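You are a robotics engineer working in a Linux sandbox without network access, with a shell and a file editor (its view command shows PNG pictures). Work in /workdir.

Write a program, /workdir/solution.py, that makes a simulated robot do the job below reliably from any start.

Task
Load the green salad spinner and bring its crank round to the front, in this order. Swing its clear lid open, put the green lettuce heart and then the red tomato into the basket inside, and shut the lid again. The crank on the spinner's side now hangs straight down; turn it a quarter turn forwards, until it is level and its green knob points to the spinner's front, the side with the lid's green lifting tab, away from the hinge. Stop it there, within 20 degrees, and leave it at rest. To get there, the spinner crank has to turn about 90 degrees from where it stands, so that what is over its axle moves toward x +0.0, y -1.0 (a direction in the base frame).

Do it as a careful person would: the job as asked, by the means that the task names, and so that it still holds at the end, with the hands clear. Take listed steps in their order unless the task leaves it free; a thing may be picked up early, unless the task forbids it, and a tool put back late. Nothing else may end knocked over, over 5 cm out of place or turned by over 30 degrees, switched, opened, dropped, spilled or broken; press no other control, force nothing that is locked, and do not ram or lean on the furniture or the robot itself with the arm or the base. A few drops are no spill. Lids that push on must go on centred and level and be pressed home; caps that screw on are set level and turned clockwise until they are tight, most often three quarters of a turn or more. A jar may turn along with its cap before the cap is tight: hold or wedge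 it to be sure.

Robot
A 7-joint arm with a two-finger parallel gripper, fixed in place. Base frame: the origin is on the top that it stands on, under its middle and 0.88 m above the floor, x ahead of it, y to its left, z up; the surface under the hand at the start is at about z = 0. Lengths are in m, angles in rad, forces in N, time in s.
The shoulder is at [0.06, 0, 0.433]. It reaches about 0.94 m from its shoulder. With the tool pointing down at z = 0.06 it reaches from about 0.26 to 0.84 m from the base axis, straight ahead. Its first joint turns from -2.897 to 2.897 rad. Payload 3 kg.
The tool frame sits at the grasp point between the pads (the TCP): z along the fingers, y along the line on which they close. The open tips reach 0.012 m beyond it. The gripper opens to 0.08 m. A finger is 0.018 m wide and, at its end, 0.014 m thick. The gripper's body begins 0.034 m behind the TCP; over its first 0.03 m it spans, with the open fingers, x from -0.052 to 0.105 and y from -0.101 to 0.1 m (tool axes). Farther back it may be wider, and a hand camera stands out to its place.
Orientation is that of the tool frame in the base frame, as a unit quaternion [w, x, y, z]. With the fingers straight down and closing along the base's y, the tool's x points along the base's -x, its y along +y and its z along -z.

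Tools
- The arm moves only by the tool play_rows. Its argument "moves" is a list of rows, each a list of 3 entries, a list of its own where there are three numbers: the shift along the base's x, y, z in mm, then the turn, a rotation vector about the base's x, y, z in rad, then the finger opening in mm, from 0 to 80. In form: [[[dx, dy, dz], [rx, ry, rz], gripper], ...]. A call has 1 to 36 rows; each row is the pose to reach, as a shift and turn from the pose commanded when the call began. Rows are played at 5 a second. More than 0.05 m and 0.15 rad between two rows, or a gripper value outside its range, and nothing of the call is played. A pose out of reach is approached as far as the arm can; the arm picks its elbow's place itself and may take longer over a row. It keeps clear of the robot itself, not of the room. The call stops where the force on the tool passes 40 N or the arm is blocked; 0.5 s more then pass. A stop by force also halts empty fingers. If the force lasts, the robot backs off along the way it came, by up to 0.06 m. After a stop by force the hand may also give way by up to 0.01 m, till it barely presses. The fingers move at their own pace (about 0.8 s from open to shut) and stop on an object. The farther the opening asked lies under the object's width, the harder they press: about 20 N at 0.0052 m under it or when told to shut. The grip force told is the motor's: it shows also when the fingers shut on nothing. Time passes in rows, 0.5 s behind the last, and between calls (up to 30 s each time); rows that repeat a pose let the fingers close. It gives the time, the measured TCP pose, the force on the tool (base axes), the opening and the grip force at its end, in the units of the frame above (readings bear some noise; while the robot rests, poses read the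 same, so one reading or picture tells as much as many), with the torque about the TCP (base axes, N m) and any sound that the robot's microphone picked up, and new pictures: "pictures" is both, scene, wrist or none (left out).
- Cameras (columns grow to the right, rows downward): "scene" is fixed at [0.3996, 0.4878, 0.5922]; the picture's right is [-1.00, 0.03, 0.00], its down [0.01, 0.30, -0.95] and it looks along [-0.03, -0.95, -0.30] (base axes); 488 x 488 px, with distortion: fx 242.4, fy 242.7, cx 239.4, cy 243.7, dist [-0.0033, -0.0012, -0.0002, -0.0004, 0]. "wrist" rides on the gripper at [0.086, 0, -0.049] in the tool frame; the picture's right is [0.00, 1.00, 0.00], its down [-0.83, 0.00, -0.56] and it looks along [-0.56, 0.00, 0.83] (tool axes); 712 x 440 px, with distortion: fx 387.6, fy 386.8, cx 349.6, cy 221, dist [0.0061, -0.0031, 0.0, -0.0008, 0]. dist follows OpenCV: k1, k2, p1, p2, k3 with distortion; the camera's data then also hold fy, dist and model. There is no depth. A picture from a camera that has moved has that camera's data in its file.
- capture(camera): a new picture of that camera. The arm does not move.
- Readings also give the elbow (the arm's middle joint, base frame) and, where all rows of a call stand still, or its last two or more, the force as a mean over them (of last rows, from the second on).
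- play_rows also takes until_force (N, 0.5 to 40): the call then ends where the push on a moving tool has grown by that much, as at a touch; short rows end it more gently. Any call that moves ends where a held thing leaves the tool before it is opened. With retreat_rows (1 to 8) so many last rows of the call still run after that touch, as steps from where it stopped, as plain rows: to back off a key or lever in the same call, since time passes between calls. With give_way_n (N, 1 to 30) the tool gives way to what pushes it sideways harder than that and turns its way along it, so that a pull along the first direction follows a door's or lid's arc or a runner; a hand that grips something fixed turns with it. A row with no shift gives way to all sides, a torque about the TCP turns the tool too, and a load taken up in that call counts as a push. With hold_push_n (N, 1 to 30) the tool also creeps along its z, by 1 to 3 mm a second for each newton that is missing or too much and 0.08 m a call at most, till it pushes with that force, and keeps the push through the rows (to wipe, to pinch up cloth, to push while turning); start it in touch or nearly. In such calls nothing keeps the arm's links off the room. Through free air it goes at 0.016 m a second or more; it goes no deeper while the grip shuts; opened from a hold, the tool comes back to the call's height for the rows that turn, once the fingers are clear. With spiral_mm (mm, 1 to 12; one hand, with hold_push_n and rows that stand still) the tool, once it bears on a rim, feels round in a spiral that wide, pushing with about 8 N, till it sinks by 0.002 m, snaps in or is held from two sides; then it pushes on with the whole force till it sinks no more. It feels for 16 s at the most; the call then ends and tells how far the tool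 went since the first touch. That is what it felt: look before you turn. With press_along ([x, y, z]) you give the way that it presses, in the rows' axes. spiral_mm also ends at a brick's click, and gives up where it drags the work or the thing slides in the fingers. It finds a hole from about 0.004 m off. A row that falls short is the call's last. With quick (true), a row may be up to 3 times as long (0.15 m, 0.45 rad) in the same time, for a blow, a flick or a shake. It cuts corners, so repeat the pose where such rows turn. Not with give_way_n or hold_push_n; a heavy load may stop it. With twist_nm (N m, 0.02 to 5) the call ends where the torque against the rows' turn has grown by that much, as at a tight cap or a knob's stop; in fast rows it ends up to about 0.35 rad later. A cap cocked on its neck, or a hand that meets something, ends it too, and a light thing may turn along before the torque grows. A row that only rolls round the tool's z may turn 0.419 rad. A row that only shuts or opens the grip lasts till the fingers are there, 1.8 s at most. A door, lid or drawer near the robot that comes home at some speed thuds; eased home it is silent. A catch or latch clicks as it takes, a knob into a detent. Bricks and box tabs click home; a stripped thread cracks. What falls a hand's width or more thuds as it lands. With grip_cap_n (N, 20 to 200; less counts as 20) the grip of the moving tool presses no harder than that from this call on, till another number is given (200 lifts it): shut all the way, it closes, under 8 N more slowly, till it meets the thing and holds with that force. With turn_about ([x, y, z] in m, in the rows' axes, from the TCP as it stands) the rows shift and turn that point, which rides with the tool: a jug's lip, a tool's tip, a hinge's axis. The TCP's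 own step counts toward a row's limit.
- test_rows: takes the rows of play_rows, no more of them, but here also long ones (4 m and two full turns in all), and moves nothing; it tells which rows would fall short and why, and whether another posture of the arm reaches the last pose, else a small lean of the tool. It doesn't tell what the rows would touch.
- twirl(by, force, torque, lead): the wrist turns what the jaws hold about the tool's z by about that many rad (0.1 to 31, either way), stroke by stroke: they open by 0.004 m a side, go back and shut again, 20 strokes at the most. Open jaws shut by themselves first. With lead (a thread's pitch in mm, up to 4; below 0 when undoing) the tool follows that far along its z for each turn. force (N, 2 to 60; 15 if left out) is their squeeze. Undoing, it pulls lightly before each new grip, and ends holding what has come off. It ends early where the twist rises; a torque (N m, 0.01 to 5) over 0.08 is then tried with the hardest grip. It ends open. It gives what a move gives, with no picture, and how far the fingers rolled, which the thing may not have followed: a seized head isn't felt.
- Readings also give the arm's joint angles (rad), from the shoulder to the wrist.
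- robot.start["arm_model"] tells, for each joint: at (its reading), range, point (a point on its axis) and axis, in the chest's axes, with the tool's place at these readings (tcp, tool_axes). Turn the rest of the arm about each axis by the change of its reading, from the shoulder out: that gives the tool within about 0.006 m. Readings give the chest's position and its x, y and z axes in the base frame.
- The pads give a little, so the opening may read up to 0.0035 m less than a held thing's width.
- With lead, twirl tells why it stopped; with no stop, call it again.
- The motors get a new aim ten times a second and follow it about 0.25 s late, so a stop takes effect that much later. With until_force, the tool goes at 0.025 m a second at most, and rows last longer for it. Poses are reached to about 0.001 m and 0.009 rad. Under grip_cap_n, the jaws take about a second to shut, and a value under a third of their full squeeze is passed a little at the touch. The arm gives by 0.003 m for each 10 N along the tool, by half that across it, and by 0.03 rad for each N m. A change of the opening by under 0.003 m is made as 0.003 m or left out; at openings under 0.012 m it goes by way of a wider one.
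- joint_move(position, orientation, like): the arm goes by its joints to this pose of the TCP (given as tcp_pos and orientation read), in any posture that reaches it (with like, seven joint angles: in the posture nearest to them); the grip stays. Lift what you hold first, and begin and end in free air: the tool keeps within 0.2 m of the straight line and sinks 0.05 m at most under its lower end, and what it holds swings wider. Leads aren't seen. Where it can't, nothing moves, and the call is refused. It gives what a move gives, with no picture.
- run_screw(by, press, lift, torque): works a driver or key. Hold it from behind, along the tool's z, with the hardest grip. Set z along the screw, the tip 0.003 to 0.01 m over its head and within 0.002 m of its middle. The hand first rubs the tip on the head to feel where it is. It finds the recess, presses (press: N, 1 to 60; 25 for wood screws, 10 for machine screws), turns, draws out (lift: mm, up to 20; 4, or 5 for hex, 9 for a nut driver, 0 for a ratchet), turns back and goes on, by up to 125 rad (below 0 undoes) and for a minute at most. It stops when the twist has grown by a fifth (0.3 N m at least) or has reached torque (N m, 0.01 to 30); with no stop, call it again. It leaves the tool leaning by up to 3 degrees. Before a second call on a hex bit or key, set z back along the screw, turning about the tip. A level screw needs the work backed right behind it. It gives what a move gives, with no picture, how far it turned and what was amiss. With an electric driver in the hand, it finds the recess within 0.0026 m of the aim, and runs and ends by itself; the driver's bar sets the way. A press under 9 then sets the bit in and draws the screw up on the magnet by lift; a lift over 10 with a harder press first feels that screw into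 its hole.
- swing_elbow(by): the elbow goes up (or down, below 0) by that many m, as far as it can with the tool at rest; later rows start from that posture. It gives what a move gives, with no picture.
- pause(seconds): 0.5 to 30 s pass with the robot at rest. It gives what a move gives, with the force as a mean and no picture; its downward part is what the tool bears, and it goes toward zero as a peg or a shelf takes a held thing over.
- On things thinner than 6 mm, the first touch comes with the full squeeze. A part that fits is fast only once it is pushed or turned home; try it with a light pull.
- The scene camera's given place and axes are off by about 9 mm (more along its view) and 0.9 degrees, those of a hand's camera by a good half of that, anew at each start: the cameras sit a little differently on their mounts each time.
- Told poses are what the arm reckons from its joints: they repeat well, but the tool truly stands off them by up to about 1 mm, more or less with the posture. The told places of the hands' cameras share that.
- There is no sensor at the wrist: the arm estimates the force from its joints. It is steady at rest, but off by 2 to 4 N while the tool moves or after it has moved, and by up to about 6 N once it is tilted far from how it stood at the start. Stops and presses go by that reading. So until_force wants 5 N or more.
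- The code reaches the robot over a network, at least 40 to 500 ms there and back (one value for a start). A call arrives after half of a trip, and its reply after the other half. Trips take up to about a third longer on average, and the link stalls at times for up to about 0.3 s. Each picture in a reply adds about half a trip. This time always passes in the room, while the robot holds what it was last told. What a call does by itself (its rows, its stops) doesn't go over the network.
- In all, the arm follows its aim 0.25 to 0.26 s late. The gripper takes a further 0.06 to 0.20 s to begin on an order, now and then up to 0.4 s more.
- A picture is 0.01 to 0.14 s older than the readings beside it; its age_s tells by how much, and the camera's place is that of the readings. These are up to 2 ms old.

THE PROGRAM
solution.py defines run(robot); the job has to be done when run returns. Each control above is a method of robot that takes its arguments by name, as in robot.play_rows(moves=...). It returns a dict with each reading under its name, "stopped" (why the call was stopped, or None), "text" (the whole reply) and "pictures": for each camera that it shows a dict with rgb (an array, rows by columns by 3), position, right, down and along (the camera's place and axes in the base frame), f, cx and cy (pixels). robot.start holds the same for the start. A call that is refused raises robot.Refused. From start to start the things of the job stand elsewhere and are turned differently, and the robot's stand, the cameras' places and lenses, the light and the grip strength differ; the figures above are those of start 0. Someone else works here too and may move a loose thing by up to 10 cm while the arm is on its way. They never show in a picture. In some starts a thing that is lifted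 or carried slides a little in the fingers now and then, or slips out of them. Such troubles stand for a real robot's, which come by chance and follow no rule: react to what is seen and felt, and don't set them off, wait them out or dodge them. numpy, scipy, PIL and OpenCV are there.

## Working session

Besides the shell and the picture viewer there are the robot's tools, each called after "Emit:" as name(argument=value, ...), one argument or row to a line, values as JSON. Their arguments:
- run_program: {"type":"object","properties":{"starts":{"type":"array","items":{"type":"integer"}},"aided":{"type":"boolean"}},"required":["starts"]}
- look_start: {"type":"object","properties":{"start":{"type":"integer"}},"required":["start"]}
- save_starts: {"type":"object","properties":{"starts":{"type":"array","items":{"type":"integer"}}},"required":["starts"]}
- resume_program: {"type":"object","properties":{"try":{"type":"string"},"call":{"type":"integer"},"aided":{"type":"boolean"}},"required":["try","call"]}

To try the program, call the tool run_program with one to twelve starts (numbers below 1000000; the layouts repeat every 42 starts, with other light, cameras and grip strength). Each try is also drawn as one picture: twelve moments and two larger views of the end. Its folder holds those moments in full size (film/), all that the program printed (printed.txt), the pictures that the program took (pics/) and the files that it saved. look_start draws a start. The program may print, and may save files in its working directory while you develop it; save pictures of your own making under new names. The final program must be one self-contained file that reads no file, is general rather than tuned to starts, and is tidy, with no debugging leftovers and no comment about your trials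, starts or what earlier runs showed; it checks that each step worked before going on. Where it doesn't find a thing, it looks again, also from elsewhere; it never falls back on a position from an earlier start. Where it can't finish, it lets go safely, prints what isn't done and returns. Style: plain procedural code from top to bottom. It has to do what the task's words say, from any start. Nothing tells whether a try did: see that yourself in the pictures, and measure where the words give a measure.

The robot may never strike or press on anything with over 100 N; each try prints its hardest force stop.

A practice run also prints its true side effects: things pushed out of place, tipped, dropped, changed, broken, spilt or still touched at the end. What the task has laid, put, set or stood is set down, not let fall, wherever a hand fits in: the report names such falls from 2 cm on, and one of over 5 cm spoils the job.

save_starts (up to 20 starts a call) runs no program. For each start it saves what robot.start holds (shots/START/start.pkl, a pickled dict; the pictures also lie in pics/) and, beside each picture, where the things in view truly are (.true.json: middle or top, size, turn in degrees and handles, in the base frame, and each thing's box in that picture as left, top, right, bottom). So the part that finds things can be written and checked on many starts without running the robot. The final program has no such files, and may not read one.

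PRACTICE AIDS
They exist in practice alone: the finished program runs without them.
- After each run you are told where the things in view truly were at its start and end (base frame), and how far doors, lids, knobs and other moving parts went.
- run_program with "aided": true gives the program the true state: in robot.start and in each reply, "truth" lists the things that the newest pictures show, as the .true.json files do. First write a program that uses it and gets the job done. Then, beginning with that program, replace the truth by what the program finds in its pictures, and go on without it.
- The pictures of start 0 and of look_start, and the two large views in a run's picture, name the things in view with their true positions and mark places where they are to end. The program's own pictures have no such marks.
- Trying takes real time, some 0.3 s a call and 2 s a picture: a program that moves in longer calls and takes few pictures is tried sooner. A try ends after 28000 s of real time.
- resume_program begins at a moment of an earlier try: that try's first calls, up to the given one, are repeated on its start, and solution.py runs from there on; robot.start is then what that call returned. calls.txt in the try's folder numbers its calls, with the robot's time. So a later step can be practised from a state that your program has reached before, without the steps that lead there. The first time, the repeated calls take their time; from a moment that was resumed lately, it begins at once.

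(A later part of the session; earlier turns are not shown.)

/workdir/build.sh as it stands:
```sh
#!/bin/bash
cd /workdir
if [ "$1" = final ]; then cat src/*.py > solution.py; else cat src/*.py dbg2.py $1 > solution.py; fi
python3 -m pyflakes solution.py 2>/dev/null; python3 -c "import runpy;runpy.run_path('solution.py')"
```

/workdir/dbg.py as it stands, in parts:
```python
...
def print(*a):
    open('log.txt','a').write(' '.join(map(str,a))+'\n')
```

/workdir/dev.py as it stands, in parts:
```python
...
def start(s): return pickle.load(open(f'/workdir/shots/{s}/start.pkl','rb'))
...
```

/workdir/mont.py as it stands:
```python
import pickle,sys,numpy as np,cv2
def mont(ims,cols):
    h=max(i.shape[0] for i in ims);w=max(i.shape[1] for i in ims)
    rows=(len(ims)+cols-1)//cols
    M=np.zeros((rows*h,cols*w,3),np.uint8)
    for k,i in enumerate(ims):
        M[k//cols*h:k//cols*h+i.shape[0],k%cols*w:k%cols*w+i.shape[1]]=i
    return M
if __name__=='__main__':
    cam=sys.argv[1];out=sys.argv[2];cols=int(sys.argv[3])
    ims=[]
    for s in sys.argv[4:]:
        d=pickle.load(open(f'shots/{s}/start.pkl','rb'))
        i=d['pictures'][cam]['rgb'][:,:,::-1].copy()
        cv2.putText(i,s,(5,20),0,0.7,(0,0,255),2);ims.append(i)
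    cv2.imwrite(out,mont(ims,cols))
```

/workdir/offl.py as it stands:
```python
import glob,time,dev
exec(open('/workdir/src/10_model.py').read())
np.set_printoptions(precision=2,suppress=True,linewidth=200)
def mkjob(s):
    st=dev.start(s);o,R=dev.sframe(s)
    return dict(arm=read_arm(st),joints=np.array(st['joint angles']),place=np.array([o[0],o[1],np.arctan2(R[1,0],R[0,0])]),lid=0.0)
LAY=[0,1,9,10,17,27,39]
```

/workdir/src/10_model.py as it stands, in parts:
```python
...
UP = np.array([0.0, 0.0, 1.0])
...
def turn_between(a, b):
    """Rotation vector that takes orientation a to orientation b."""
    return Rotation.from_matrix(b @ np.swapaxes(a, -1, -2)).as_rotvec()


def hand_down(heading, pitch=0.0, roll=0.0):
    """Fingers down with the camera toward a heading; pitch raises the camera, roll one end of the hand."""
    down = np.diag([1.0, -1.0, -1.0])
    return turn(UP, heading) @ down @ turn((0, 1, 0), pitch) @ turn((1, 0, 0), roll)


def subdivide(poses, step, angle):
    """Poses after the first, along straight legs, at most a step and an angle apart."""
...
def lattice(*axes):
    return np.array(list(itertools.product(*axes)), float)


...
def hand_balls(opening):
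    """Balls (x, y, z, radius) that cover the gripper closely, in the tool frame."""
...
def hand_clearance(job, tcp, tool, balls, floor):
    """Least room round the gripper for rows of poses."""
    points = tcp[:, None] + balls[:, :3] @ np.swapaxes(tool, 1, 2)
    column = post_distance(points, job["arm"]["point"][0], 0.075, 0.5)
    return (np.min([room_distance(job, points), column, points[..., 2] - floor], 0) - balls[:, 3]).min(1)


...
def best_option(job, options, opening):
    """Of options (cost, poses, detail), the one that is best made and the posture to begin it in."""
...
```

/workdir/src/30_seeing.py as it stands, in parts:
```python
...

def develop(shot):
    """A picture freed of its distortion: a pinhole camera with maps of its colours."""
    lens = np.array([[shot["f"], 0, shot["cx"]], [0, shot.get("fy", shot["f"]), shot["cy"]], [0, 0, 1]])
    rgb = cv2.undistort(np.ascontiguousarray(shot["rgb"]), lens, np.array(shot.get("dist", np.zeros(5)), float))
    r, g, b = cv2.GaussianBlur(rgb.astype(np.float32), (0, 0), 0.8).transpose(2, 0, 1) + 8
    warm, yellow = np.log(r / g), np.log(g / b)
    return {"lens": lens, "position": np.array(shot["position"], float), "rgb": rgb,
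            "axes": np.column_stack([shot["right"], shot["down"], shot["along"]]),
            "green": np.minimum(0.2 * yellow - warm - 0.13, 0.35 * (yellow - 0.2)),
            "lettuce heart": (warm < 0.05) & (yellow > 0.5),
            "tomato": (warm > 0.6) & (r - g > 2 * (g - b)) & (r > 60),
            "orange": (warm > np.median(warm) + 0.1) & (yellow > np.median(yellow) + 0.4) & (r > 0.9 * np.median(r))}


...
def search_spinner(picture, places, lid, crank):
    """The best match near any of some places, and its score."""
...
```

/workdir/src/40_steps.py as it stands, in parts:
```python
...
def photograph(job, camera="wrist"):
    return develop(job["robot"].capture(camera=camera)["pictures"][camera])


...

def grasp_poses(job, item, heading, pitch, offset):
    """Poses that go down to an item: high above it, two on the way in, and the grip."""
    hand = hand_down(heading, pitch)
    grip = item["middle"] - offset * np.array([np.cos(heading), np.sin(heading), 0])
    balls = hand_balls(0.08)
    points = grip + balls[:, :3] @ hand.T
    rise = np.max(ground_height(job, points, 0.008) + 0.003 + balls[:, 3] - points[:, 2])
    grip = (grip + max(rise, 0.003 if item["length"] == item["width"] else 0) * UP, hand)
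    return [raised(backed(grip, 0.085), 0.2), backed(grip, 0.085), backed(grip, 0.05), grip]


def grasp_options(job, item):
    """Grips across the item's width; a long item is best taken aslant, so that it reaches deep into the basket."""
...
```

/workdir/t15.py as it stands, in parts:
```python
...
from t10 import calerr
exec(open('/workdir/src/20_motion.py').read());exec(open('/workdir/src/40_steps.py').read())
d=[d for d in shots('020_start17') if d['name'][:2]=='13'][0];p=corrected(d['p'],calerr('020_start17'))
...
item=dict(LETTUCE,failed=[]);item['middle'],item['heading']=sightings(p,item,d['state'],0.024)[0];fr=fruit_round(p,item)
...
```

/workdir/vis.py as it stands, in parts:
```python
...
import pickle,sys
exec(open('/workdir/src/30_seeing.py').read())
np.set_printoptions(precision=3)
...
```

View /workdir/my/a.png

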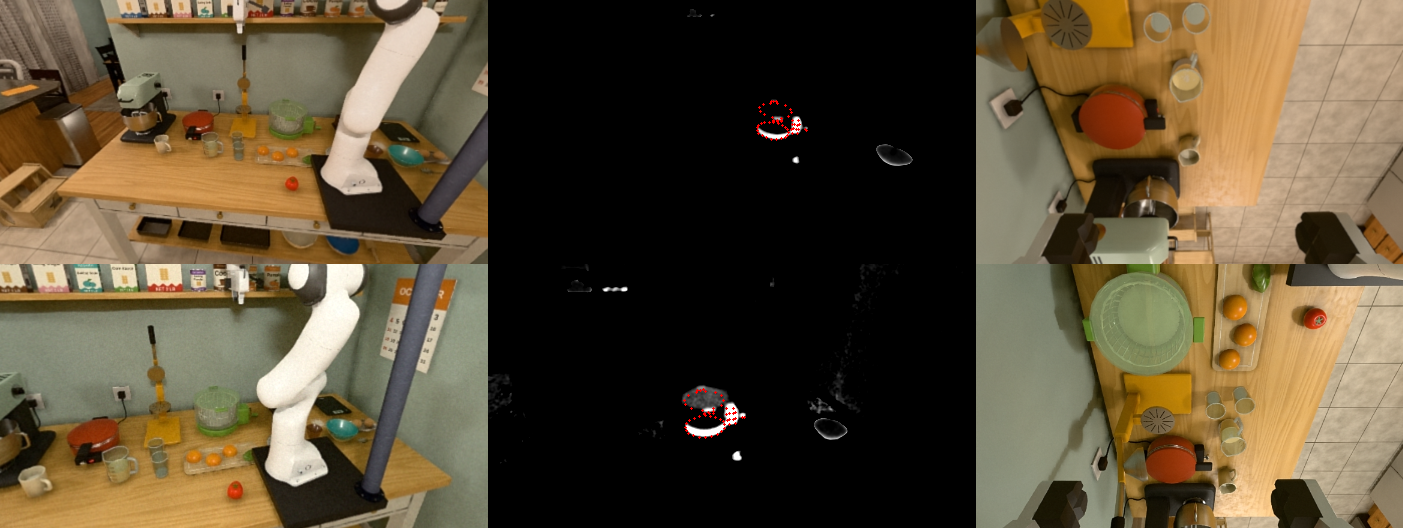

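```bash
cd /workdir && cat > t17.py <<'EOF'
from vis import *
ALL=list(range(46))+[100,101,102,103,104,105,106,107,108,109,110,111,122,123,164,165,206,207,143,185]
def feats(rgb):
    r,g,b=cv2.GaussianBlur(rgb.astype(np.float32),(0,0),0.8).transpose(2,0,1)+8;return np.log(r/g),np.log(g/b),r
if __name__=='__main__':
  R=[]
  for s in ALL:
    st=dev.start(s);row=[s]
    for c in('scene','wrist'):
        w,y,r=feats(st['pictures'][c]['rgb']);wood=(r>110)&(y>0.5)&(y<1.3)&(w>0.12)&(w<0.7)
        row+=[np.percentile(w,10),np.percentile(y,10),np.median((w-0.12*y)[wood]),np.median(r)]
    R.append(row)
  R=np.array(R);print(np.percentile(R,[0,5,25,50,75,95,100],axis=0).round(2));print(R[np.argsort(-R[:,3])[:4]].round(2));print(R[np.argsort(R[:,7])[[0,1,-3,-2,-1]]].round(2));print(R[[0,1,9,10,17,19,27,39],7].round(2))
EOF
python3 t17.py
```

```text
[[  0.    -0.13  -0.01   0.13 104.84  -0.13   0.06   0.12 104.37]
 [  3.25  -0.09   0.03   0.16 132.56  -0.09   0.08   0.15 124.92]
 [ 16.25  -0.05   0.06   0.19 140.39  -0.06   0.13   0.18 134.25]
 [ 32.5   -0.03   0.1    0.21 146.37  -0.03   0.15   0.2  141.9 ]
 [102.75   0.     0.12   0.23 157.66  -0.01   0.17   0.22 157.67]
 [164.75   0.03   0.15   0.26 164.88   0.03   0.19   0.24 185.09]
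 [207.     0.05   0.18   0.27 173.12   0.06   0.23   0.26 206.47]]
[[185.     0.05   0.18   0.27 143.72  -0.08   0.13   0.16 138.93]
 [ 18.     0.04   0.1    0.26 161.72   0.01   0.19   0.23 158.93]
 [ 12.     0.03   0.1    0.26 161.99   0.02   0.17   0.24 144.03]
 [ 16.     0.04   0.15   0.26 173.12  -0.01   0.17   0.2  170.44]]
[[ 30.    -0.06   0.07   0.18 145.86  -0.13   0.09   0.12 129.61]
 [  9.    -0.1    0.04   0.16 149.54  -0.12   0.08   0.13 162.38]
 [108.    -0.01   0.13   0.21 140.02   0.04   0.23   0.24 158.25]
 [ 39.     0.01   0.05   0.26 161.25   0.01   0.16   0.25 134.46]
 [ 37.    -0.04   0.06   0.21 151.9    0.03   0.19   0.26 158.75]]
[0.19 0.17 0.13 0.2  0.22 0.23 0.21 0.25]
```

```bash
cd /workdir && cat > t18.py <<'EOF'
from t17 import *
places = lattice(np.arange(-0.9, 0.9, 0.025), np.arange(-0.9, 0.9, 0.025), np.radians(np.arange(0, 360, 15)))
distance = np.linalg.norm(places[:, :2], axis=1)
facing = places[:, 0] * np.sin(places[:, 2]) > places[:, 1] * np.cos(places[:, 2])
places = places[facing & (distance > 0.3) & (distance < 0.9)]
for w0,y0 in eval(sys.argv[1]):
  R=[]
  for s in ALL:
    j=mkjob(s);pic=dev.start(s)['pictures']['scene'];p=develop(pic);w,y,_=feats(p['rgb'])
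    if w0 is not None:w=w-np.percentile(w,10)+w0;y=y-np.percentile(y,10)+y0
    p['green']=np.minimum(0.2*y-w-0.13,0.35*(y-0.2)).astype(np.float32)
    pl,sc=search_spinner(p,places,0,0);far=(np.linalg.norm(places[:,:2]-j['place'][:2],axis=1)>0.15)|(abs((places[:,2]-j['place'][2]+np.pi)%(2*np.pi)-np.pi)>0.7)
    R.append((s,sc,search_spinner(p,places[far],0,0)[1],1000*np.linalg.norm(pl[:2]-j['place'][:2]),np.degrees(abs((pl[2]-j['place'][2]+np.pi)%(2*np.pi)-np.pi))))
  R=np.array(R);print(w0,y0,'lowest margins',[(int(r[0]),float(round(r[1]-r[2],1))) for r in R[np.argsort(R[:,1]-R[:,2])[:6]]],'median',np.median(R[:,1]-R[:,2]).round(1),'min true',np.sort(R[:,1])[:2].round(1),'max err',R[:,3:].max(0).round(0),flush=True)
EOF
python3 t18.py "[(None,0),(-0.04,0.1),(-0.04,0.17)]" & python3 t18.py "[(-0.07,0.1),(-0.07,0.17),(-0.1,0.14)]"; wait
```

```text
None 0 lowest margins [(104, 0.0), (16, 2.1), (38, 2.2), (39, 2.3), (45, 2.3), (43, 2.6)] median 4.4 min true [6.8 8. ] max err [175. 122.]
-0.07 0.1 lowest margins [(41, 2.7), (17, 3.1), (104, 3.2), (45, 3.2), (107, 3.3), (7, 3.4)] median 5.4 min true [10.1 10.6] max err [73.  2.]
-0.07 0.17 lowest margins [(41, 2.8), (107, 3.5), (45, 3.5), (104, 3.5), (7, 3.6), (17, 3.7)] median 5.5 min true [11.  11.5] max err [73.  2.]
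-0.04 0.1 lowest margins [(41, 2.3), (1, 2.4), (38, 2.7), (45, 2.8), (43, 3.0), (17, 3.0)] median 5.1 min true [9.5 9.8] max err [73.  2.]
-0.1 0.14 lowest margins [(41, 2.8), (107, 3.0), (104, 3.0), (164, 3.3), (7, 3.3), (23, 3.4)] median 4.9 min true [11.2 11.6] max err [70.  2.]
-0.04 0.17 lowest margins [(41, 2.4), (45, 3.2), (1, 3.3), (38, 3.4), (17, 3.4), (104, 3.4)] median 5.6 min true [10.1 10.6] max err [73.  2.]
```

```bash
cd /workdir && cat > ed.py <<'EOF'
def sub(path, old, new):
    s=open(path).read(); assert s.count(old)==1,(path,old,s.count(old)); open(path,'w').write(s.replace(old,new))
def between(path, a, b, new):
    s=open(path).read(); i=s.index(a); j=s.index(b,i) if b else len(s); open(path,'w').write(s[:i]+new+s[j:])
M,V,S,T='src/10_model.py','src/20_motion.py','src/30_seeing.py','src/40_steps.py'
EOF
python3 - <<'EOF'
from ed import *
sub(S,'''def develop(shot):
    """A picture freed of its distortion: a pinhole camera with maps of its colours."""''','''def develop(shot, wide=False):
    """A picture freed of its distortion: a pinhole camera with maps of its colours.

    A wide view of the room is also freed of its colour cast, going by its coolest parts.
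    """''')
sub(S,'''    warm, yellow = np.log(r / g), np.log(g / b)
''','''    warm, yellow = np.log(r / g), np.log(g / b)
    if wide:
        warm -= np.percentile(warm, 10) + 0.06
        yellow -= np.percentile(yellow, 10) - 0.16
''')
sub(T,'["pictures"][camera])','["pictures"][camera], wide=camera == "scene")')
sub(T,'def grasp_poses(job, item, heading, pitch, offset):','def grasp_poses(job, item, heading, pitch, roll, offset):')
sub(T,'hand = hand_down(heading, pitch)\n    grip','hand = hand_down(heading, pitch, roll)\n    grip')
EOF
sed -i '/^balls=/,$d' t15.py; cat >> t15.py <<'EOF'
balls=hand_balls(0.08);R=[]
for skew,pitch,roll,off,lift in lattice((-0.4,-0.3,-0.2,-0.1),(33,40,46,52),(-16,-8,0,8,16),(0.008,0.015,0.021),(0,0.005)):
    P=grasp_poses(job,dict(item,middle=item['middle']+lift*UP),item['heading']+skew,np.radians(pitch),np.radians(roll),off);way=P[:1]+subdivide(P,0.015,0.1);T=list(map(np.array,zip(*way)))
    R.append((skew,pitch,roll,off*1000,lift*1000,1000*hand_clearance(job,*T,balls,-1).min(),1000*hand_clearance(dict(job,fruit=fr),*T,balls,-1).min(),1000*P[-1][0][2]))
R=np.array(R)
for off in(8,15,21):
  for roll in(-16,-8,0,8,16):
    r=R[(abs(R[:,3]-off)<0.1)&(R[:,2]==roll)];print(r[np.argmax(r[:,6])].round(1))
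EOF
python3 t15.py | tail -15
```

```text
[ -0.4  52.  -16.    8.    0.    3.6  -2.9  32.7]
[-0.3 46.  -8.   8.   0.  -3.  -3.  29.5]
[-0.3 52.   0.   8.   0.   0.   0.  24.8]
[-0.4 52.   8.   8.   0.  -0.5 -0.6 28.8]
[-0.4 52.  16.   8.   0.  -0.9 -0.9 32.7]
[ -0.1  52.  -16.   15.    0.   -0.4  -0.4  32.7]
[-0.2 52.  -8.  15.   0.   1.8  1.  28.8]
[-0.2 52.   0.  15.   0.   1.   1.  24.8]
[-0.3 52.   8.  15.   0.   1.   1.  28.8]
[-0.4 52.  16.  15.   0.   0.8  0.8 32.7]
[ -0.4  40.  -16.   21.    0.    4.3   4.3  34.9]
[-0.4 33.  -8.  21.   0.   3.7  3.7 30.6]
[-0.4 40.   0.  21.   5.   3.4  2.6 29. ]
[-0.3 52.   8.  21.   0.   5.5  5.5 28.8]
[-0.4 52.  16.  21.   0.   5.2  4.8 32.7]
```

```bash
cd /workdir && python3 - <<'EOF'
from ed import *
between(T,'def grasp_options','def tighten','''def grasp_options(job, item):
    """Grips across the item's width; a long item is best taken aslant, so that it reaches deep into the basket."""
    if item["length"] == item["width"]:
        choices = [(pitch + 4 * abs(roll), heading, pitch, roll, 0.0) for heading, pitch, roll
                   in np.radians(lattice(np.arange(0, 360, 15), (0, 15, 30, 40, 48), (-8, 0, 8)))]
    else:
        slants = np.radians(lattice((0, 180), (-24, -17, -9, 0, 9, 17, 24), (0, 20, 33, 40, 46, 52), (-8, 0, 8)))
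        choices = [(2 * abs(pitch - 0.7) + 6 * abs(skew) + 4 * abs(roll) + 3000 * offset ** 2,
                    item["heading"] + half + skew, pitch, roll, offset)
                   for half, skew, pitch, roll in slants for offset in (0, 0.008, 0.015, 0.021, 0.026)]
    options = []
    for cost, heading, pitch, roll, offset in choices:
        poses = grasp_poses(job, item, heading, pitch, roll, offset)
        cost += sum(np.linalg.norm(turn_between(hand, poses[-1][1])) < 0.2 for hand in item["failed"])
        width = item["width"] * np.sqrt(1 - (2 * max(offset - 0.007, 0) / item["length"]) ** 2)
        options.append((cost, poses, width))
    return options


''')
EOF
sed -i '/^balls=/,$d' t15.py; cat >> t15.py <<'EOF'
for dx,dy in((0,0),(-0.002,-0.002),(0.002,0.002),(-0.003,0)):
    t=time.time();it=dict(item,middle=item['middle']+[dx,dy,0]);o,q=best_option(dict(job,fruit=fr),grasp_options(job,it),0.08);print(round(time.time()-t),o and (o[0],o[1][-1][0],o[1][-1][1][:,1:].T.tolist(),o[2]),q)
EOF
python3 t15.py | tail -4 | cut -c1-330; ./build.sh
```

```text
3 (np.float64(3.029686068549907), array([0.179, 0.202, 0.03 ]), [[-0.9945412055972287, 0.03925813523979312, 0.09667775952464458], [-0.0952718092818238, -0.7195273586835481, -0.6878980029495976]], np.float64(0.04691764114977745)) [ 1.151  0.213  0.064  2.516 -0.184  1.22  -0.216]
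3 (np.float64(2.8703782591083193), array([0.179, 0.194, 0.025]), [[-0.9969341510870415, 0.07824511739629308, 0.0], [-0.061657993925499345, -0.7855948316943773, -0.6156614753256584]], np.float64(0.04901483341013659)) [ 1.247  0.266  0.     2.467 -0.2    1.306 -0.1  ]
3 (np.float64(3.029686068549907), array([0.181, 0.204, 0.03 ]), [[-0.9945412055972287, 0.03925813523979312, 0.09667775952464458], [-0.0952718092818238, -0.7195273586835481, -0.6878980029495976]], np.float64(0.04691764114977745)) [ 1.147  0.218  0.065  2.507 -0.186  1.223 -0.218]
3 (np.float64(3.029686068549907), array([0.176, 0.202, 0.03 ]), [[-0.9945412055972287, 0.03925813523979312, 0.09667775952464458], [-0.0952718092818238, -0.7195273586835481, -0.6878980029495976]], np.float64(0.04691764114977745)) [ 1.161  0.211  0.061  2.519 -0.178  1.219 -0.214]
```

Emit:
run_program(
  starts=[17,19,39,2,3,4,5,6],
  aided=true,
)

```text
start 17: the program ran to its end; ended at 380 s after 167 calls; force stops 0; side effects: none; picture: runs/022_start17/film.png
truly, at the start (base frame, m): spinner lid middle [0.477, 0.28, 0.168], turned to -0.0 degrees (shut 0.0, open 100.0); lettuce heart middle [0.18, 0.183, 0.024], turned -85.0 degrees; spinner basket inside top [0.48, 0.28, 0.049], turned 180.0 degrees; tomato middle [0.008, 0.529, 0.024], turned -49.0 degrees; spinner crank middle [0.48, 0.081, 0.042], turned to 90.0 degrees (shut 0.0, open 360.0); baking powder can middle [0.529, 0.339, 0.725], turned -93.0 degrees; cocoa can middle [0.535, 0.23, 0.74], turned -89.0 degrees; pumpkin can middle [0.533, 0.11, 0.735], turned -86.0 degrees; waffle mix box middle [0.52, 0.48, 0.78], turned -91.0 degrees; pumpkin can middle [0.535, -0.007, 0.735], turned -85.0 degrees; corn starch box middle [0.521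, 0.633, 0.75], turned -93.0 degrees; citrus press lever middle [0.508, 0.56, 0.367], turned to -74.9 degrees (shut -75.0, open 6.0); vanilla bottle middle [0.516, -0.113, 0.735], turned -95.0 degrees
truly, at the end (base frame, m): spinner lid middle [0.477, 0.278, 0.168], turned to -0.0 degrees (shut 0.0, open 100.0); lettuce heart middle [0.518, 0.244, 0.065], turned 42.0 degrees; spinner basket inside top [0.48, 0.278, 0.049], turned 97.0 degrees; tomato middle [0.454, 0.31, 0.073], turned 170.0 degrees; spinner crank middle [0.446, 0.078, 0.074], turned to 178.5 degrees (shut 0.0, open 360.0); spinner basket middle [0.48, 0.278, 0.085], turned to 892.7 degrees (shut 0.0, open 360.0); salad spinner middle [0.49, 0.251, 0.085], turned -91.0 degrees; side plate middle [0.23, 0.0, 0.011], turned -90.0 degrees; hand coffee mill middle [0.52, -0.12, 0.095], turned -90.0 degrees; coffee mill drawer middle [0.491, -0.12, 0.035], slid to 0.0 (shut 0.0, open 0.085); orange half middle [0.238, 0.265, 0.024], turned -90.0 degrees; bean cup middle [0.25, -0.16, 0.03], turned -90.0 degrees; chopping board middle [0.218, 0.3, 0.004], turned -90.0 degrees; coffee mill crank middle [0.562, -0.219, 0.104], turned to 0.7 degrees (shut 0.0, open 360.0); orange half middle [0.198, 0.345, 0.024], turned -90.0 degrees; orange half middle [0.238, 0.425, 0.024], turned -90.0 degrees
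truly, parts that move: spinner lid turns from 0 (shut) to 100 (open) degrees: -0 at the start, -0 to 96.6 on the way, -0 at the end; spinner crank turns from 0 (shut) to 360 (open) degrees: 90 at the start, 88.8 to 178.5 on the way, 178.5 at the end; citrus press lever turns from -75 (shut) to 6 (open) degrees: -74.9 at the start, -74.9 to -74.9 on the way, -74.9 at the end; spinner basket turns from 0 (shut) to 360 (open) degrees: 450 at the start, 444.2 to 892.7 on the way, 892.7 at the end; coffee mill drawer slides from 0 (shut) to 85 (open) mm: 0 at the start, 0 to 0 on the way, 0 at the end; coffee mill crank turns from 0 (shut) to 360 (open) degrees: 0.7 at the start, 0.7 to 0.7 on the way, 0.7 at the end
Done: lettuce heart and tomato in, lid shut, crank 91 degrees from hanging.
calls [167, 35] cpu 47

start 19: the program ran to its end; ended at 403 s after 179 calls; force stops 0; side effects: none; picture: runs/022_start19/film.png
truly, at the start (base frame, m): spinner lid middle [0.477, -0.12, 0.168], turned to -0.0 degrees (shut 0.0, open 100.0); lettuce heart middle [0.18, -0.217, 0.024], turned -85.0 degrees; spinner basket inside top [0.48, -0.12, 0.049], turned 180.0 degrees; tomato middle [-0.005, -0.182, 0.024], turned -132.0 degrees; spinner crank middle [0.48, -0.319, 0.042], turned to 90.0 degrees (shut 0.0, open 360.0); cocoa can middle [0.535, -0.17, 0.74], turned -89.0 degrees; pumpkin can middle [0.533, -0.29, 0.735], turned -86.0 degrees; waffle mix box middle [0.52, 0.08, 0.78], turned -91.0 degrees; pumpkin can middle [0.535, -0.407, 0.735], turned -85.0 degrees; vanilla bottle middle [0.516, -0.513, 0.735], turned -95.0 degrees; citrus press lever middle [0.508, 0.16, 0.367], turned to -74.9 degrees (shut -75.0, open 6.0); corn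 starch box middle [0.521, 0.233, 0.75], turned -93.0 degrees
truly, at the end (base frame, m): spinner lid middle [0.476, -0.116, 0.168], turned to -0.0 degrees (shut 0.0, open 100.0); lettuce heart middle [0.437, -0.14, 0.065], turned -94.0 degrees; spinner basket inside top [0.479, -0.116, 0.049], turned 89.0 degrees; tomato middle [0.529, -0.146, 0.073], turned -78.0 degrees; spinner crank middle [0.444, -0.316, 0.074], turned to 180.1 degrees (shut 0.0, open 360.0); spinner basket middle [0.479, -0.116, 0.085], turned to 900.6 degrees (shut 0.0, open 360.0); salad spinner middle [0.489, -0.143, 0.085], turned -91.0 degrees; side plate middle [0.23, -0.4, 0.011], turned -90.0 degrees; hand coffee mill middle [0.52, -0.52, 0.095], turned -90.0 degrees; coffee mill drawer middle [0.491, -0.52, 0.035], slid to 0.0 (shut 0.0, open 0.085); orange half middle [0.238, -0.135, 0.024], turned -90.0 degrees; bean cup middle [0.25, -0.56, 0.03], turned -90.0 degrees; chopping board middle [0.218, -0.1, 0.004], turned -90.0 degrees; coffee mill crank middle [0.562, -0.619, 0.104], turned to 0.7 degrees (shut 0.0, open 360.0); orange half middle [0.198, -0.055, 0.024], turned -90.0 degrees; orange half middle [0.238, 0.025, 0.024], turned -90.0 degrees
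truly, parts that move: spinner lid turns from 0 (shut) to 100 (open) degrees: -0 at the start, -0 to 96.7 on the way, -0 at the end; spinner crank turns from 0 (shut) to 360 (open) degrees: 90 at the start, 89.6 to 180.1 on the way, 180.1 at the end; citrus press lever turns from -75 (shut) to 6 (open) degrees: -74.9 at the start, -74.9 to -74.9 on the way, -74.9 at the end; spinner basket turns from 0 (shut) to 360 (open) degrees: 450 at the start, 448.2 to 900.7 on the way, 900.6 at the end; coffee mill drawer slides from 0 (shut) to 85 (open) mm: 0 at the start, 0 to 0 on the way, 0 at the end; coffee mill crank turns from 0 (shut) to 360 (open) degrees: 0.7 at the start, 0.7 to 0.7 on the way, 0.7 at the end
Done: lettuce heart and tomato in, lid shut, crank 90 degrees from hanging.
calls [179, 34] cpu 64

start 39: the program ran to its end; ended at 445 s after 214 calls; force stops 0; side effects: none; picture: runs/022_start39/film.png
truly, at the start (base frame, m): spinner lid middle [0.5, -0.175, 0.168], turned to -0.0 degrees (shut 0.0, open 100.0); lettuce heart middle [0.221, -0.033, 0.024], turned -130.0 degrees; spinner basket inside top [0.502, -0.177, 0.049], turned 135.0 degrees; tomato middle [0.263, 0.252, 0.024], turned 152.0 degrees; spinner crank middle [0.361, -0.318, 0.042], turned to 90.0 degrees (shut 0.0, open 360.0); waffle mix box middle [0.672, -0.064, 0.78], turned -136.0 degrees; baking powder can middle [0.578, -0.17, 0.725], turned -138.0 degrees; corn starch box middle [0.781, 0.044, 0.75], turned -138.0 degrees; cocoa can middle [0.506, -0.251, 0.74], turned -134.0 degrees
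truly, at the end (base frame, m): spinner lid middle [0.509, -0.166, 0.168], turned to -0.0 degrees (shut 0.0, open 100.0); lettuce heart middle [0.551, -0.207, 0.062], turned 71.0 degrees; tomato middle [0.469, -0.165, 0.073], turned 32.0 degrees; spinner crank middle [0.353, -0.294, 0.072], turned to 175.5 degrees (shut 0.0, open 360.0); spinner basket middle [0.511, -0.168, 0.085], turned to 877.3 degrees (shut 0.0, open 360.0); hand coffee mill middle [0.247, -0.488, 0.095], turned -135.0 degrees; coffee mill drawer middle [0.227, -0.467, 0.035], slid to 0.0 (shut 0.0, open 0.085); salad spinner middle [0.501, -0.194, 0.085], turned -132.0 degrees; side plate middle [0.127, -0.198, 0.011], turned -135.0 degrees; orange half middle [0.32, -0.016, 0.024], turned -135.0 degrees; coffee mill crank middle [0.207, -0.587, 0.104], turned to 0.7 degrees (shut 0.0, open 360.0); chopping board middle [0.331, 0.023, 0.004], turned -135.0 degrees; orange half middle [0.349, 0.069, 0.024], turned -135.0 degrees
truly, parts that move: spinner lid turns from 0 (shut) to 100 (open) degrees: -0 at the start, -0 to 97.3 on the way, -0 at the end; spinner crank turns from 0 (shut) to 360 (open) degrees: 90 at the start, 89.9 to 175.5 on the way, 175.5 at the end; citrus press lever turns from -75 (shut) to 6 (open) degrees: -74.9 at the start, -74.9 to -74.9 on the way, -74.9 at the end; spinner basket turns from 0 (shut) to 360 (open) degrees: 450 at the start, 449.5 to 877.3 on the way, 877.3 at the end; coffee mill drawer slides from 0 (shut) to 85 (open) mm: 0 at the start, 0 to 0 on the way, 0 at the end; baking bench third drawer slides from 0 (shut) to 360 (open) mm: 0 at the start, 0 to 0 on the way, 0 at the end; baking bench second drawer slides from 0 (shut) to 360 (open)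 mm: 0 at the start, 0 to 0 on the way, 0 at the end; coffee mill crank turns from 0 (shut) to 360 (open) degrees: 0.7 at the start, 0.7 to 0.7 on the way, 0.7 at the end
Done: lettuce heart and tomato in, lid shut, crank 87 degrees from hanging.
calls [214, 42] cpu 95

start 2: the program ran to its end; ended at 363 s after 171 calls; force stops 0; side effects: none; picture: runs/022_start2/film.png
truly, at the start (base frame, m): spinner lid middle [0.28, -0.477, 0.168], turned to -0.0 degrees (shut 0.0, open 100.0); lettuce heart middle [0.183, -0.18, 0.024], turned -175.0 degrees; tomato middle [0.282, 0.076, 0.024], turned -25.0 degrees; spinner crank middle [0.08, -0.48, 0.042], turned to 90.0 degrees (shut 0.0, open 360.0); pumpkin can middle [-0.007, -0.535, 0.735], turned -175.0 degrees; pumpkin can middle [0.109, -0.534, 0.735], turned -176.0 degrees; sprinkles jar middle [-0.197, -0.516, 0.73], turned -180.0 degrees; nutmeg jar middle [-0.282, -0.517, 0.73], turned -177.0 degrees; cocoa can middle [0.23, -0.535, 0.74], turned -179.0 degrees; baking powder can middle [0.339, -0.529, 0.725], turned 177.0 degrees
truly, at the end (base frame, m): spinner lid middle [0.283, -0.478, 0.168], turned to -0.0 degrees (shut 0.0, open 100.0); lettuce heart middle [0.231, -0.493, 0.065], turned -56.0 degrees; tomato middle [0.327, -0.45, 0.073], turned -52.0 degrees; spinner crank middle [0.084, -0.444, 0.074], turned to 179.0 degrees (shut 0.0, open 360.0); spinner basket middle [0.283, -0.48, 0.085], turned to 895.2 degrees (shut 0.0, open 360.0); salad spinner middle [0.257, -0.49, 0.085], turned 179.0 degrees; side plate middle [0.0, -0.23, 0.011], turned 180.0 degrees; coffee mill drawer middle [-0.12, -0.491, 0.035], slid to 0.0 (shut 0.0, open 0.085); hand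 coffee mill middle [-0.12, -0.52, 0.095], turned 180.0 degrees; orange half middle [0.265, -0.238, 0.024], turned 180.0 degrees; chopping board middle [0.3, -0.218, 0.004], turned 180.0 degrees; coffee mill crank middle [-0.219, -0.562, 0.104], turned to 0.7 degrees (shut 0.0, open 360.0); orange half middle [0.345, -0.198, 0.024], turned 180.0 degrees; orange half middle [0.425, -0.238, 0.024], turned 180.0 degrees
truly, parts that move: spinner lid turns from 0 (shut) to 100 (open) degrees: -0 at the start, -0 to 96.9 on the way, -0 at the end; spinner crank turns from 0 (shut) to 360 (open) degrees: 90 at the start, 89.8 to 179.1 on the way, 179 at the end; citrus press lever turns from -75 (shut) to 6 (open) degrees: -74.9 at the start, -74.9 to -74.9 on the way, -74.9 at the end; spinner basket turns from 0 (shut) to 360 (open) degrees: 450 at the start, 449 to 895.3 on the way, 895.2 at the end; coffee mill drawer slides from 0 (shut) to 85 (open) mm: 0 at the start, 0 to 0 on the way, 0 at the end; baking bench third drawer slides from 0 (shut) to 360 (open) mm: 0 at the start, 0 to 0 on the way, 0 at the end; baking bench second drawer slides from 0 (shut) to 360 (open) mm: 0 at the start, 0 to 0 on the way, 0 at the end; coffee mill crank turns from 0 (shut) to 360 (open) degrees: 0.7 at the start, 0.7 to 0.7 on the way, 0.7 at the end
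Done: lettuce heart and tomato in, lid shut, crank 90 degrees from hanging.
calls [171, 34] cpu 48

start 3: the program ran to its end; ended at 360 s after 172 calls; force stops 0; side effects: none; picture: runs/022_start3/film.png
truly, at the start (base frame, m): spinner lid middle [0.28, -0.477, 0.168], turned to -0.0 degrees (shut 0.0, open 100.0); lettuce heart middle [0.183, -0.18, 0.024], turned -175.0 degrees; spinner basket inside top [0.28, -0.48, 0.049], turned 90.0 degrees; tomato middle [0.489, 0.015, 0.024], turned 141.0 degrees; spinner crank middle [0.08, -0.48, 0.042], turned to 90.0 degrees (shut 0.0, open 360.0); vanilla bottle middle [-0.113, -0.516, 0.735], turned 175.0 degrees; pumpkin can middle [-0.007, -0.535, 0.735], turned -175.0 degrees; sprinkles jar middle [-0.197, -0.516, 0.73], turned -180.0 degrees; pumpkin can middle [0.109, -0.534, 0.735], turned -176.0 degrees; nutmeg jar middle [-0.282, -0.517, 0.73], turned -177.0 degrees; cocoa can middle [0.23, -0.535, 0.74], turned -179.0 degrees; pumpkin middle [-0.064, -0.545, 1.033], turned -177.0 degrees
truly, at the end (base frame, m): spinner lid middle [0.282, -0.479, 0.168], turned to -0.0 degrees (shut 0.0, open 100.0); lettuce heart middle [0.228, -0.506, 0.065], turned -71.0 degrees; spinner basket inside top [0.282, -0.482, 0.049], turned 10.0 degrees; tomato middle [0.308, -0.446, 0.073], turned -61.0 degrees; spinner crank middle [0.083, -0.447, 0.073], turned to 177.9 degrees (shut 0.0, open 360.0); spinner basket middle [0.282, -0.482, 0.085], turned to 889.6 degrees (shut 0.0, open 360.0); salad spinner middle [0.256, -0.492, 0.085], turned 179.0 degrees; side plate middle [0.0, -0.23, 0.011], turned 180.0 degrees; hand coffee mill middle [-0.12, -0.52, 0.095], turned 180.0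 degrees; coffee mill drawer middle [-0.12, -0.491, 0.035], slid to 0.0 (shut 0.0, open 0.085); orange half middle [0.265, -0.238, 0.024], turned 180.0 degrees; chopping board middle [0.3, -0.218, 0.004], turned 180.0 degrees; coffee mill crank middle [-0.219, -0.562, 0.104], turned to 0.7 degrees (shut 0.0, open 360.0); orange half middle [0.345, -0.198, 0.024], turned 180.0 degrees; orange half middle [0.425, -0.238, 0.024], turned 180.0 degrees
truly, parts that move: spinner lid turns from 0 (shut) to 100 (open) degrees: -0 at the start, -0 to 97.1 on the way, -0 at the end; spinner crank turns from 0 (shut) to 360 (open) degrees: 90 at the start, 89.6 to 178 on the way, 177.9 at the end; spinner basket turns from 0 (shut) to 360 (open) degrees: 450 at the start, 447.8 to 889.8 on the way, 889.6 at the end; citrus press lever turns from -75 (shut) to 6 (open) degrees: -74.9 at the start, -74.9 to -74.9 on the way, -74.9 at the end; coffee mill drawer slides from 0 (shut) to 85 (open) mm: 0 at the start, 0 to 0 on the way, 0 at the end; baking bench third drawer slides from 0 (shut) to 360 (open) mm: 0 at the start, 0 to 0 on the way, 0 at the end; baking bench second drawer slides from 0 (shut) to 360 (open) mm: 0 at the start, 0 to 0 on the way, 0 at the end; coffee mill crank turns from 0 (shut) to 360 (open) degrees: 0.7 at the start, 0.7 to 0.7 on the way, 0.7 at the end
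Done: lettuce heart and tomato in, lid shut, crank 90 degrees from hanging.
calls [172, 34] cpu 49

start 4: the program ran to its end; ended at 333 s after 167 calls; force stops 0; side effects: none; picture: runs/022_start4/film.png
truly, at the start (base frame, m): spinner lid middle [0.28, -0.477, 0.168], turned to -0.0 degrees (shut 0.0, open 100.0); lettuce heart middle [0.183, -0.18, 0.024], turned -175.0 degrees; spinner basket inside top [0.28, -0.48, 0.049], turned 90.0 degrees; tomato middle [0.286, 0.067, 0.024], turned -151.0 degrees; spinner crank middle [0.08, -0.48, 0.042], turned to 90.0 degrees (shut 0.0, open 360.0); baking powder can middle [0.339, -0.529, 0.725], turned 177.0 degrees; cocoa can middle [0.23, -0.535, 0.74], turned -179.0 degrees; pumpkin can middle [0.109, -0.534, 0.735], turned -176.0 degrees; waffle mix box middle [0.48, -0.52, 0.78], turned 179.0 degrees; citrus press lever middle [0.56, -0.508, 0.367], turned to -74.9 degrees (shut -75.0, open 6.0); pumpkin can middle [-0.007, -0.535, 0.735], turned -175.0 degrees; corn starch box middle [0.633, -0.522, 0.75], turned 177.0 degrees
truly, at the end (base frame, m): spinner lid middle [0.275, -0.479, 0.168], turned to -0.0 degrees (shut 0.0, open 100.0); lettuce heart middle [0.222, -0.496, 0.065], turned -58.0 degrees; tomato middle [0.318, -0.452, 0.073], turned -159.0 degrees; spinner crank middle [0.077, -0.445, 0.073], turned to 178.1 degrees (shut 0.0, open 360.0); spinner basket middle [0.275, -0.482, 0.085], turned to 890.7 degrees (shut 0.0, open 360.0); salad spinner middle [0.249, -0.492, 0.085], turned 179.0 degrees; side plate middle [0.0, -0.23, 0.011], turned 180.0 degrees; hand coffee mill middle [-0.121, -0.52, 0.095], turned -180.0 degrees; coffee mill drawer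 middle [-0.121, -0.491, 0.035], slid to 0.0 (shut 0.0, open 0.085); orange half middle [0.265, -0.238, 0.024], turned 180.0 degrees; chopping board middle [0.3, -0.218, 0.004], turned 180.0 degrees; coffee mill crank middle [-0.22, -0.562, 0.104], turned to 0.8 degrees (shut 0.0, open 360.0); orange half middle [0.345, -0.198, 0.024], turned 180.0 degrees; orange half middle [0.425, -0.238, 0.024], turned 180.0 degrees
truly, parts that move: spinner lid turns from 0 (shut) to 100 (open) degrees: -0 at the start, -0 to 96.9 on the way, -0 at the end; spinner crank turns from 0 (shut) to 360 (open) degrees: 90 at the start, 89.7 to 178.1 on the way, 178.1 at the end; citrus press lever turns from -75 (shut) to 6 (open) degrees: -74.9 at the start, -74.9 to -74.9 on the way, -74.9 at the end; spinner basket turns from 0 (shut) to 360 (open) degrees: 450 at the start, 448.3 to 890.7 on the way, 890.7 at the end; coffee mill drawer slides from 0 (shut) to 85 (open) mm: 0 at the start, 0 to 0 on the way, 0 at the end; baking bench third drawer slides from 0 (shut) to 360 (open) mm: 0 at the start, 0 to 0 on the way, 0 at the end; baking bench second drawer slides from 0 (shut) to 360 (open) mm: 0 at the start, 0 to 0 on the way, 0 at the end; coffee mill crank turns from 0 (shut) to 360 (open) degrees: 0.7 at the start, 0.7 to 0.8 on the way, 0.8 at the end
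Done: lettuce heart and tomato in, lid shut, crank 90 degrees from hanging.
calls [167, 34] cpu 48

start 5: the program ran to its end; ended at 341 s after 174 calls; force stops 0; side effects: none; picture: runs/022_start5/film.png
truly, at the start (base frame, m): spinner lid middle [0.28, -0.477, 0.168], turned to -0.0 degrees (shut 0.0, open 100.0); lettuce heart middle [0.183, -0.18, 0.024], turned -175.0 degrees; tomato middle [0.531, 0.093, 0.024], turned -87.0 degrees; spinner crank middle [0.08, -0.48, 0.042], turned to 90.0 degrees (shut 0.0, open 360.0); cocoa can middle [0.23, -0.535, 0.74], turned -179.0 degrees; baking powder can middle [0.339, -0.529, 0.725], turned 177.0 degrees; pumpkin can middle [0.109, -0.534, 0.735], turned -176.0 degrees; pumpkin can middle [-0.007, -0.535, 0.735], turned -175.0 degrees; waffle mix box middle [0.48, -0.52, 0.78], turned 179.0 degrees; vanilla bottle middle [-0.113, -0.516, 0.735], turned 175.0 degrees; citrus press lever middle [0.56, -0.508, 0.367], turned to -74.9 degrees (shut -75.0, open 6.0)
truly, at the end (base frame, m): spinner lid middle [0.279, -0.479, 0.168], turned to -0.0 degrees (shut 0.0, open 100.0); lettuce heart middle [0.224, -0.488, 0.065], turned -67.0 degrees; tomato middle [0.306, -0.449, 0.073], turned 65.0 degrees; spinner crank middle [0.081, -0.443, 0.074], turned to 179.8 degrees (shut 0.0, open 360.0); spinner basket middle [0.279, -0.481, 0.085], turned to 898.9 degrees (shut 0.0, open 360.0); salad spinner middle [0.253, -0.49, 0.085], turned 178.0 degrees; side plate middle [0.0, -0.23, 0.011], turned 180.0 degrees; hand coffee mill middle [-0.12, -0.52, 0.095], turned 180.0 degrees; coffee mill drawer middle [-0.12, -0.491, 0.035], slid to 0.0 (shut 0.0, open 0.085); orange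 half middle [0.265, -0.238, 0.024], turned 180.0 degrees; chopping board middle [0.3, -0.218, 0.004], turned 180.0 degrees; coffee mill crank middle [-0.219, -0.562, 0.104], turned to 0.7 degrees (shut 0.0, open 360.0); orange half middle [0.345, -0.198, 0.024], turned 180.0 degrees; orange half middle [0.425, -0.238, 0.024], turned 180.0 degrees
truly, parts that move: spinner lid turns from 0 (shut) to 100 (open) degrees: -0 at the start, -0 to 96.9 on the way, -0 at the end; spinner crank turns from 0 (shut) to 360 (open) degrees: 90 at the start, 89.9 to 179.9 on the way, 179.8 at the end; citrus press lever turns from -75 (shut) to 6 (open) degrees: -74.9 at the start, -74.9 to -74.9 on the way, -74.9 at the end; spinner basket turns from 0 (shut) to 360 (open) degrees: 450 at the start, 449.7 to 899.5 on the way, 898.9 at the end; baking bench third drawer slides from 0 (shut) to 360 (open) mm: 0 at the start, 0 to 0 on the way, 0 at the end; baking bench second drawer slides from 0 (shut) to 360 (open) mm: 0 at the start, 0 to 0 on the way, 0 at the end; waffle iron dial turns from 0 (shut) to 60 (open) degrees: 0 at the start, 0 to 0 on the way, 0 at the end; waffle iron lid turns from 0 (shut) to 98 (open) degrees: -0 at the start, -0 to -0 on the way, -0 at the end
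Done: lettuce heart and tomato in, lid shut, crank 91 degrees from hanging.
calls [174, 35] cpu 49

start 6: the program ran to its end; ended at 425 s after 210 calls; force stops 2, the hardest at 40 N; side effects: none; picture: runs/022_start6/film.png
truly, at the start (base frame, m): spinner lid middle [0.28, -0.477, 0.168], turned to -0.0 degrees (shut 0.0, open 100.0); lettuce heart middle [0.183, -0.18, 0.024], turned -175.0 degrees; spinner basket inside top [0.28, -0.48, 0.049], turned 90.0 degrees; tomato middle [0.498, -0.081, 0.024], turned -159.0 degrees; spinner crank middle [0.08, -0.48, 0.042], turned to 90.0 degrees (shut 0.0, open 360.0); pumpkin can middle [-0.007, -0.535, 0.735], turned -175.0 degrees; pumpkin can middle [0.109, -0.534, 0.735], turned -176.0 degrees; nutmeg jar middle [-0.282, -0.517, 0.73], turned -177.0 degrees; cocoa can middle [0.23, -0.535, 0.74], turned -179.0 degrees; baking powder can middle [0.339, -0.529, 0.725], turned 177.0 degrees
truly, at the end (base frame, m): spinner lid middle [0.275, -0.481, 0.168], turned to -0.0 degrees (shut 0.0, open 100.0); lettuce heart middle [0.221, -0.5, 0.065], turned -74.0 degrees; tomato middle [0.302, -0.442, 0.073], turned -73.0 degrees; spinner crank middle [0.076, -0.446, 0.073], turned to 178.1 degrees (shut 0.0, open 360.0); spinner basket middle [0.275, -0.483, 0.085], turned to 890.7 degrees (shut 0.0, open 360.0); salad spinner middle [0.249, -0.493, 0.085], turned 179.0 degrees; side plate middle [0.0, -0.23, 0.011], turned 180.0 degrees; hand coffee mill middle [-0.121, -0.52, 0.095], turned -180.0 degrees; coffee mill drawer middle [-0.121, -0.491, 0.035], slid to 0.0 (shut 0.0, open 0.085); orange half middle [0.265, -0.238, 0.024], turned 180.0 degrees; chopping board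 middle [0.3, -0.218, 0.004], turned 180.0 degrees; coffee mill crank middle [-0.22, -0.562, 0.104], turned to 0.8 degrees (shut 0.0, open 360.0); orange half middle [0.345, -0.198, 0.024], turned 180.0 degrees; orange half middle [0.425, -0.238, 0.024], turned 180.0 degrees
truly, parts that move: spinner lid turns from 0 (shut) to 100 (open) degrees: -0 at the start, -0 to 97 on the way, -0 at the end; spinner crank turns from 0 (shut) to 360 (open) degrees: 90 at the start, 89.7 to 178.4 on the way, 178.1 at the end; citrus press lever turns from -75 (shut) to 6 (open) degrees: -74.9 at the start, -74.9 to -74.9 on the way, -74.9 at the end; spinner basket turns from 0 (shut) to 360 (open) degrees: 450 at the start, 448.6 to 892.1 on the way, 890.7 at the end; coffee mill drawer slides from 0 (shut) to 85 (open) mm: 0 at the start, 0 to 0 on the way, 0 at the end; baking bench third drawer slides from 0 (shut) to 360 (open) mm: 0 at the start, 0 to 0 on the way, 0 at the end; baking bench second drawer slides from 0 (shut) to 360 (open) mm: 0 at the start, 0 to 0 on the way, 0 at the end; waffle iron dial turns from 0 (shut) to 60 (open) degrees: 0 at the start, 0 to 0 on the way, 0 at the end
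Done: lettuce heart and tomato in, lid shut, crank 89 degrees from hanging.
calls [210, 40] cpu 52
```

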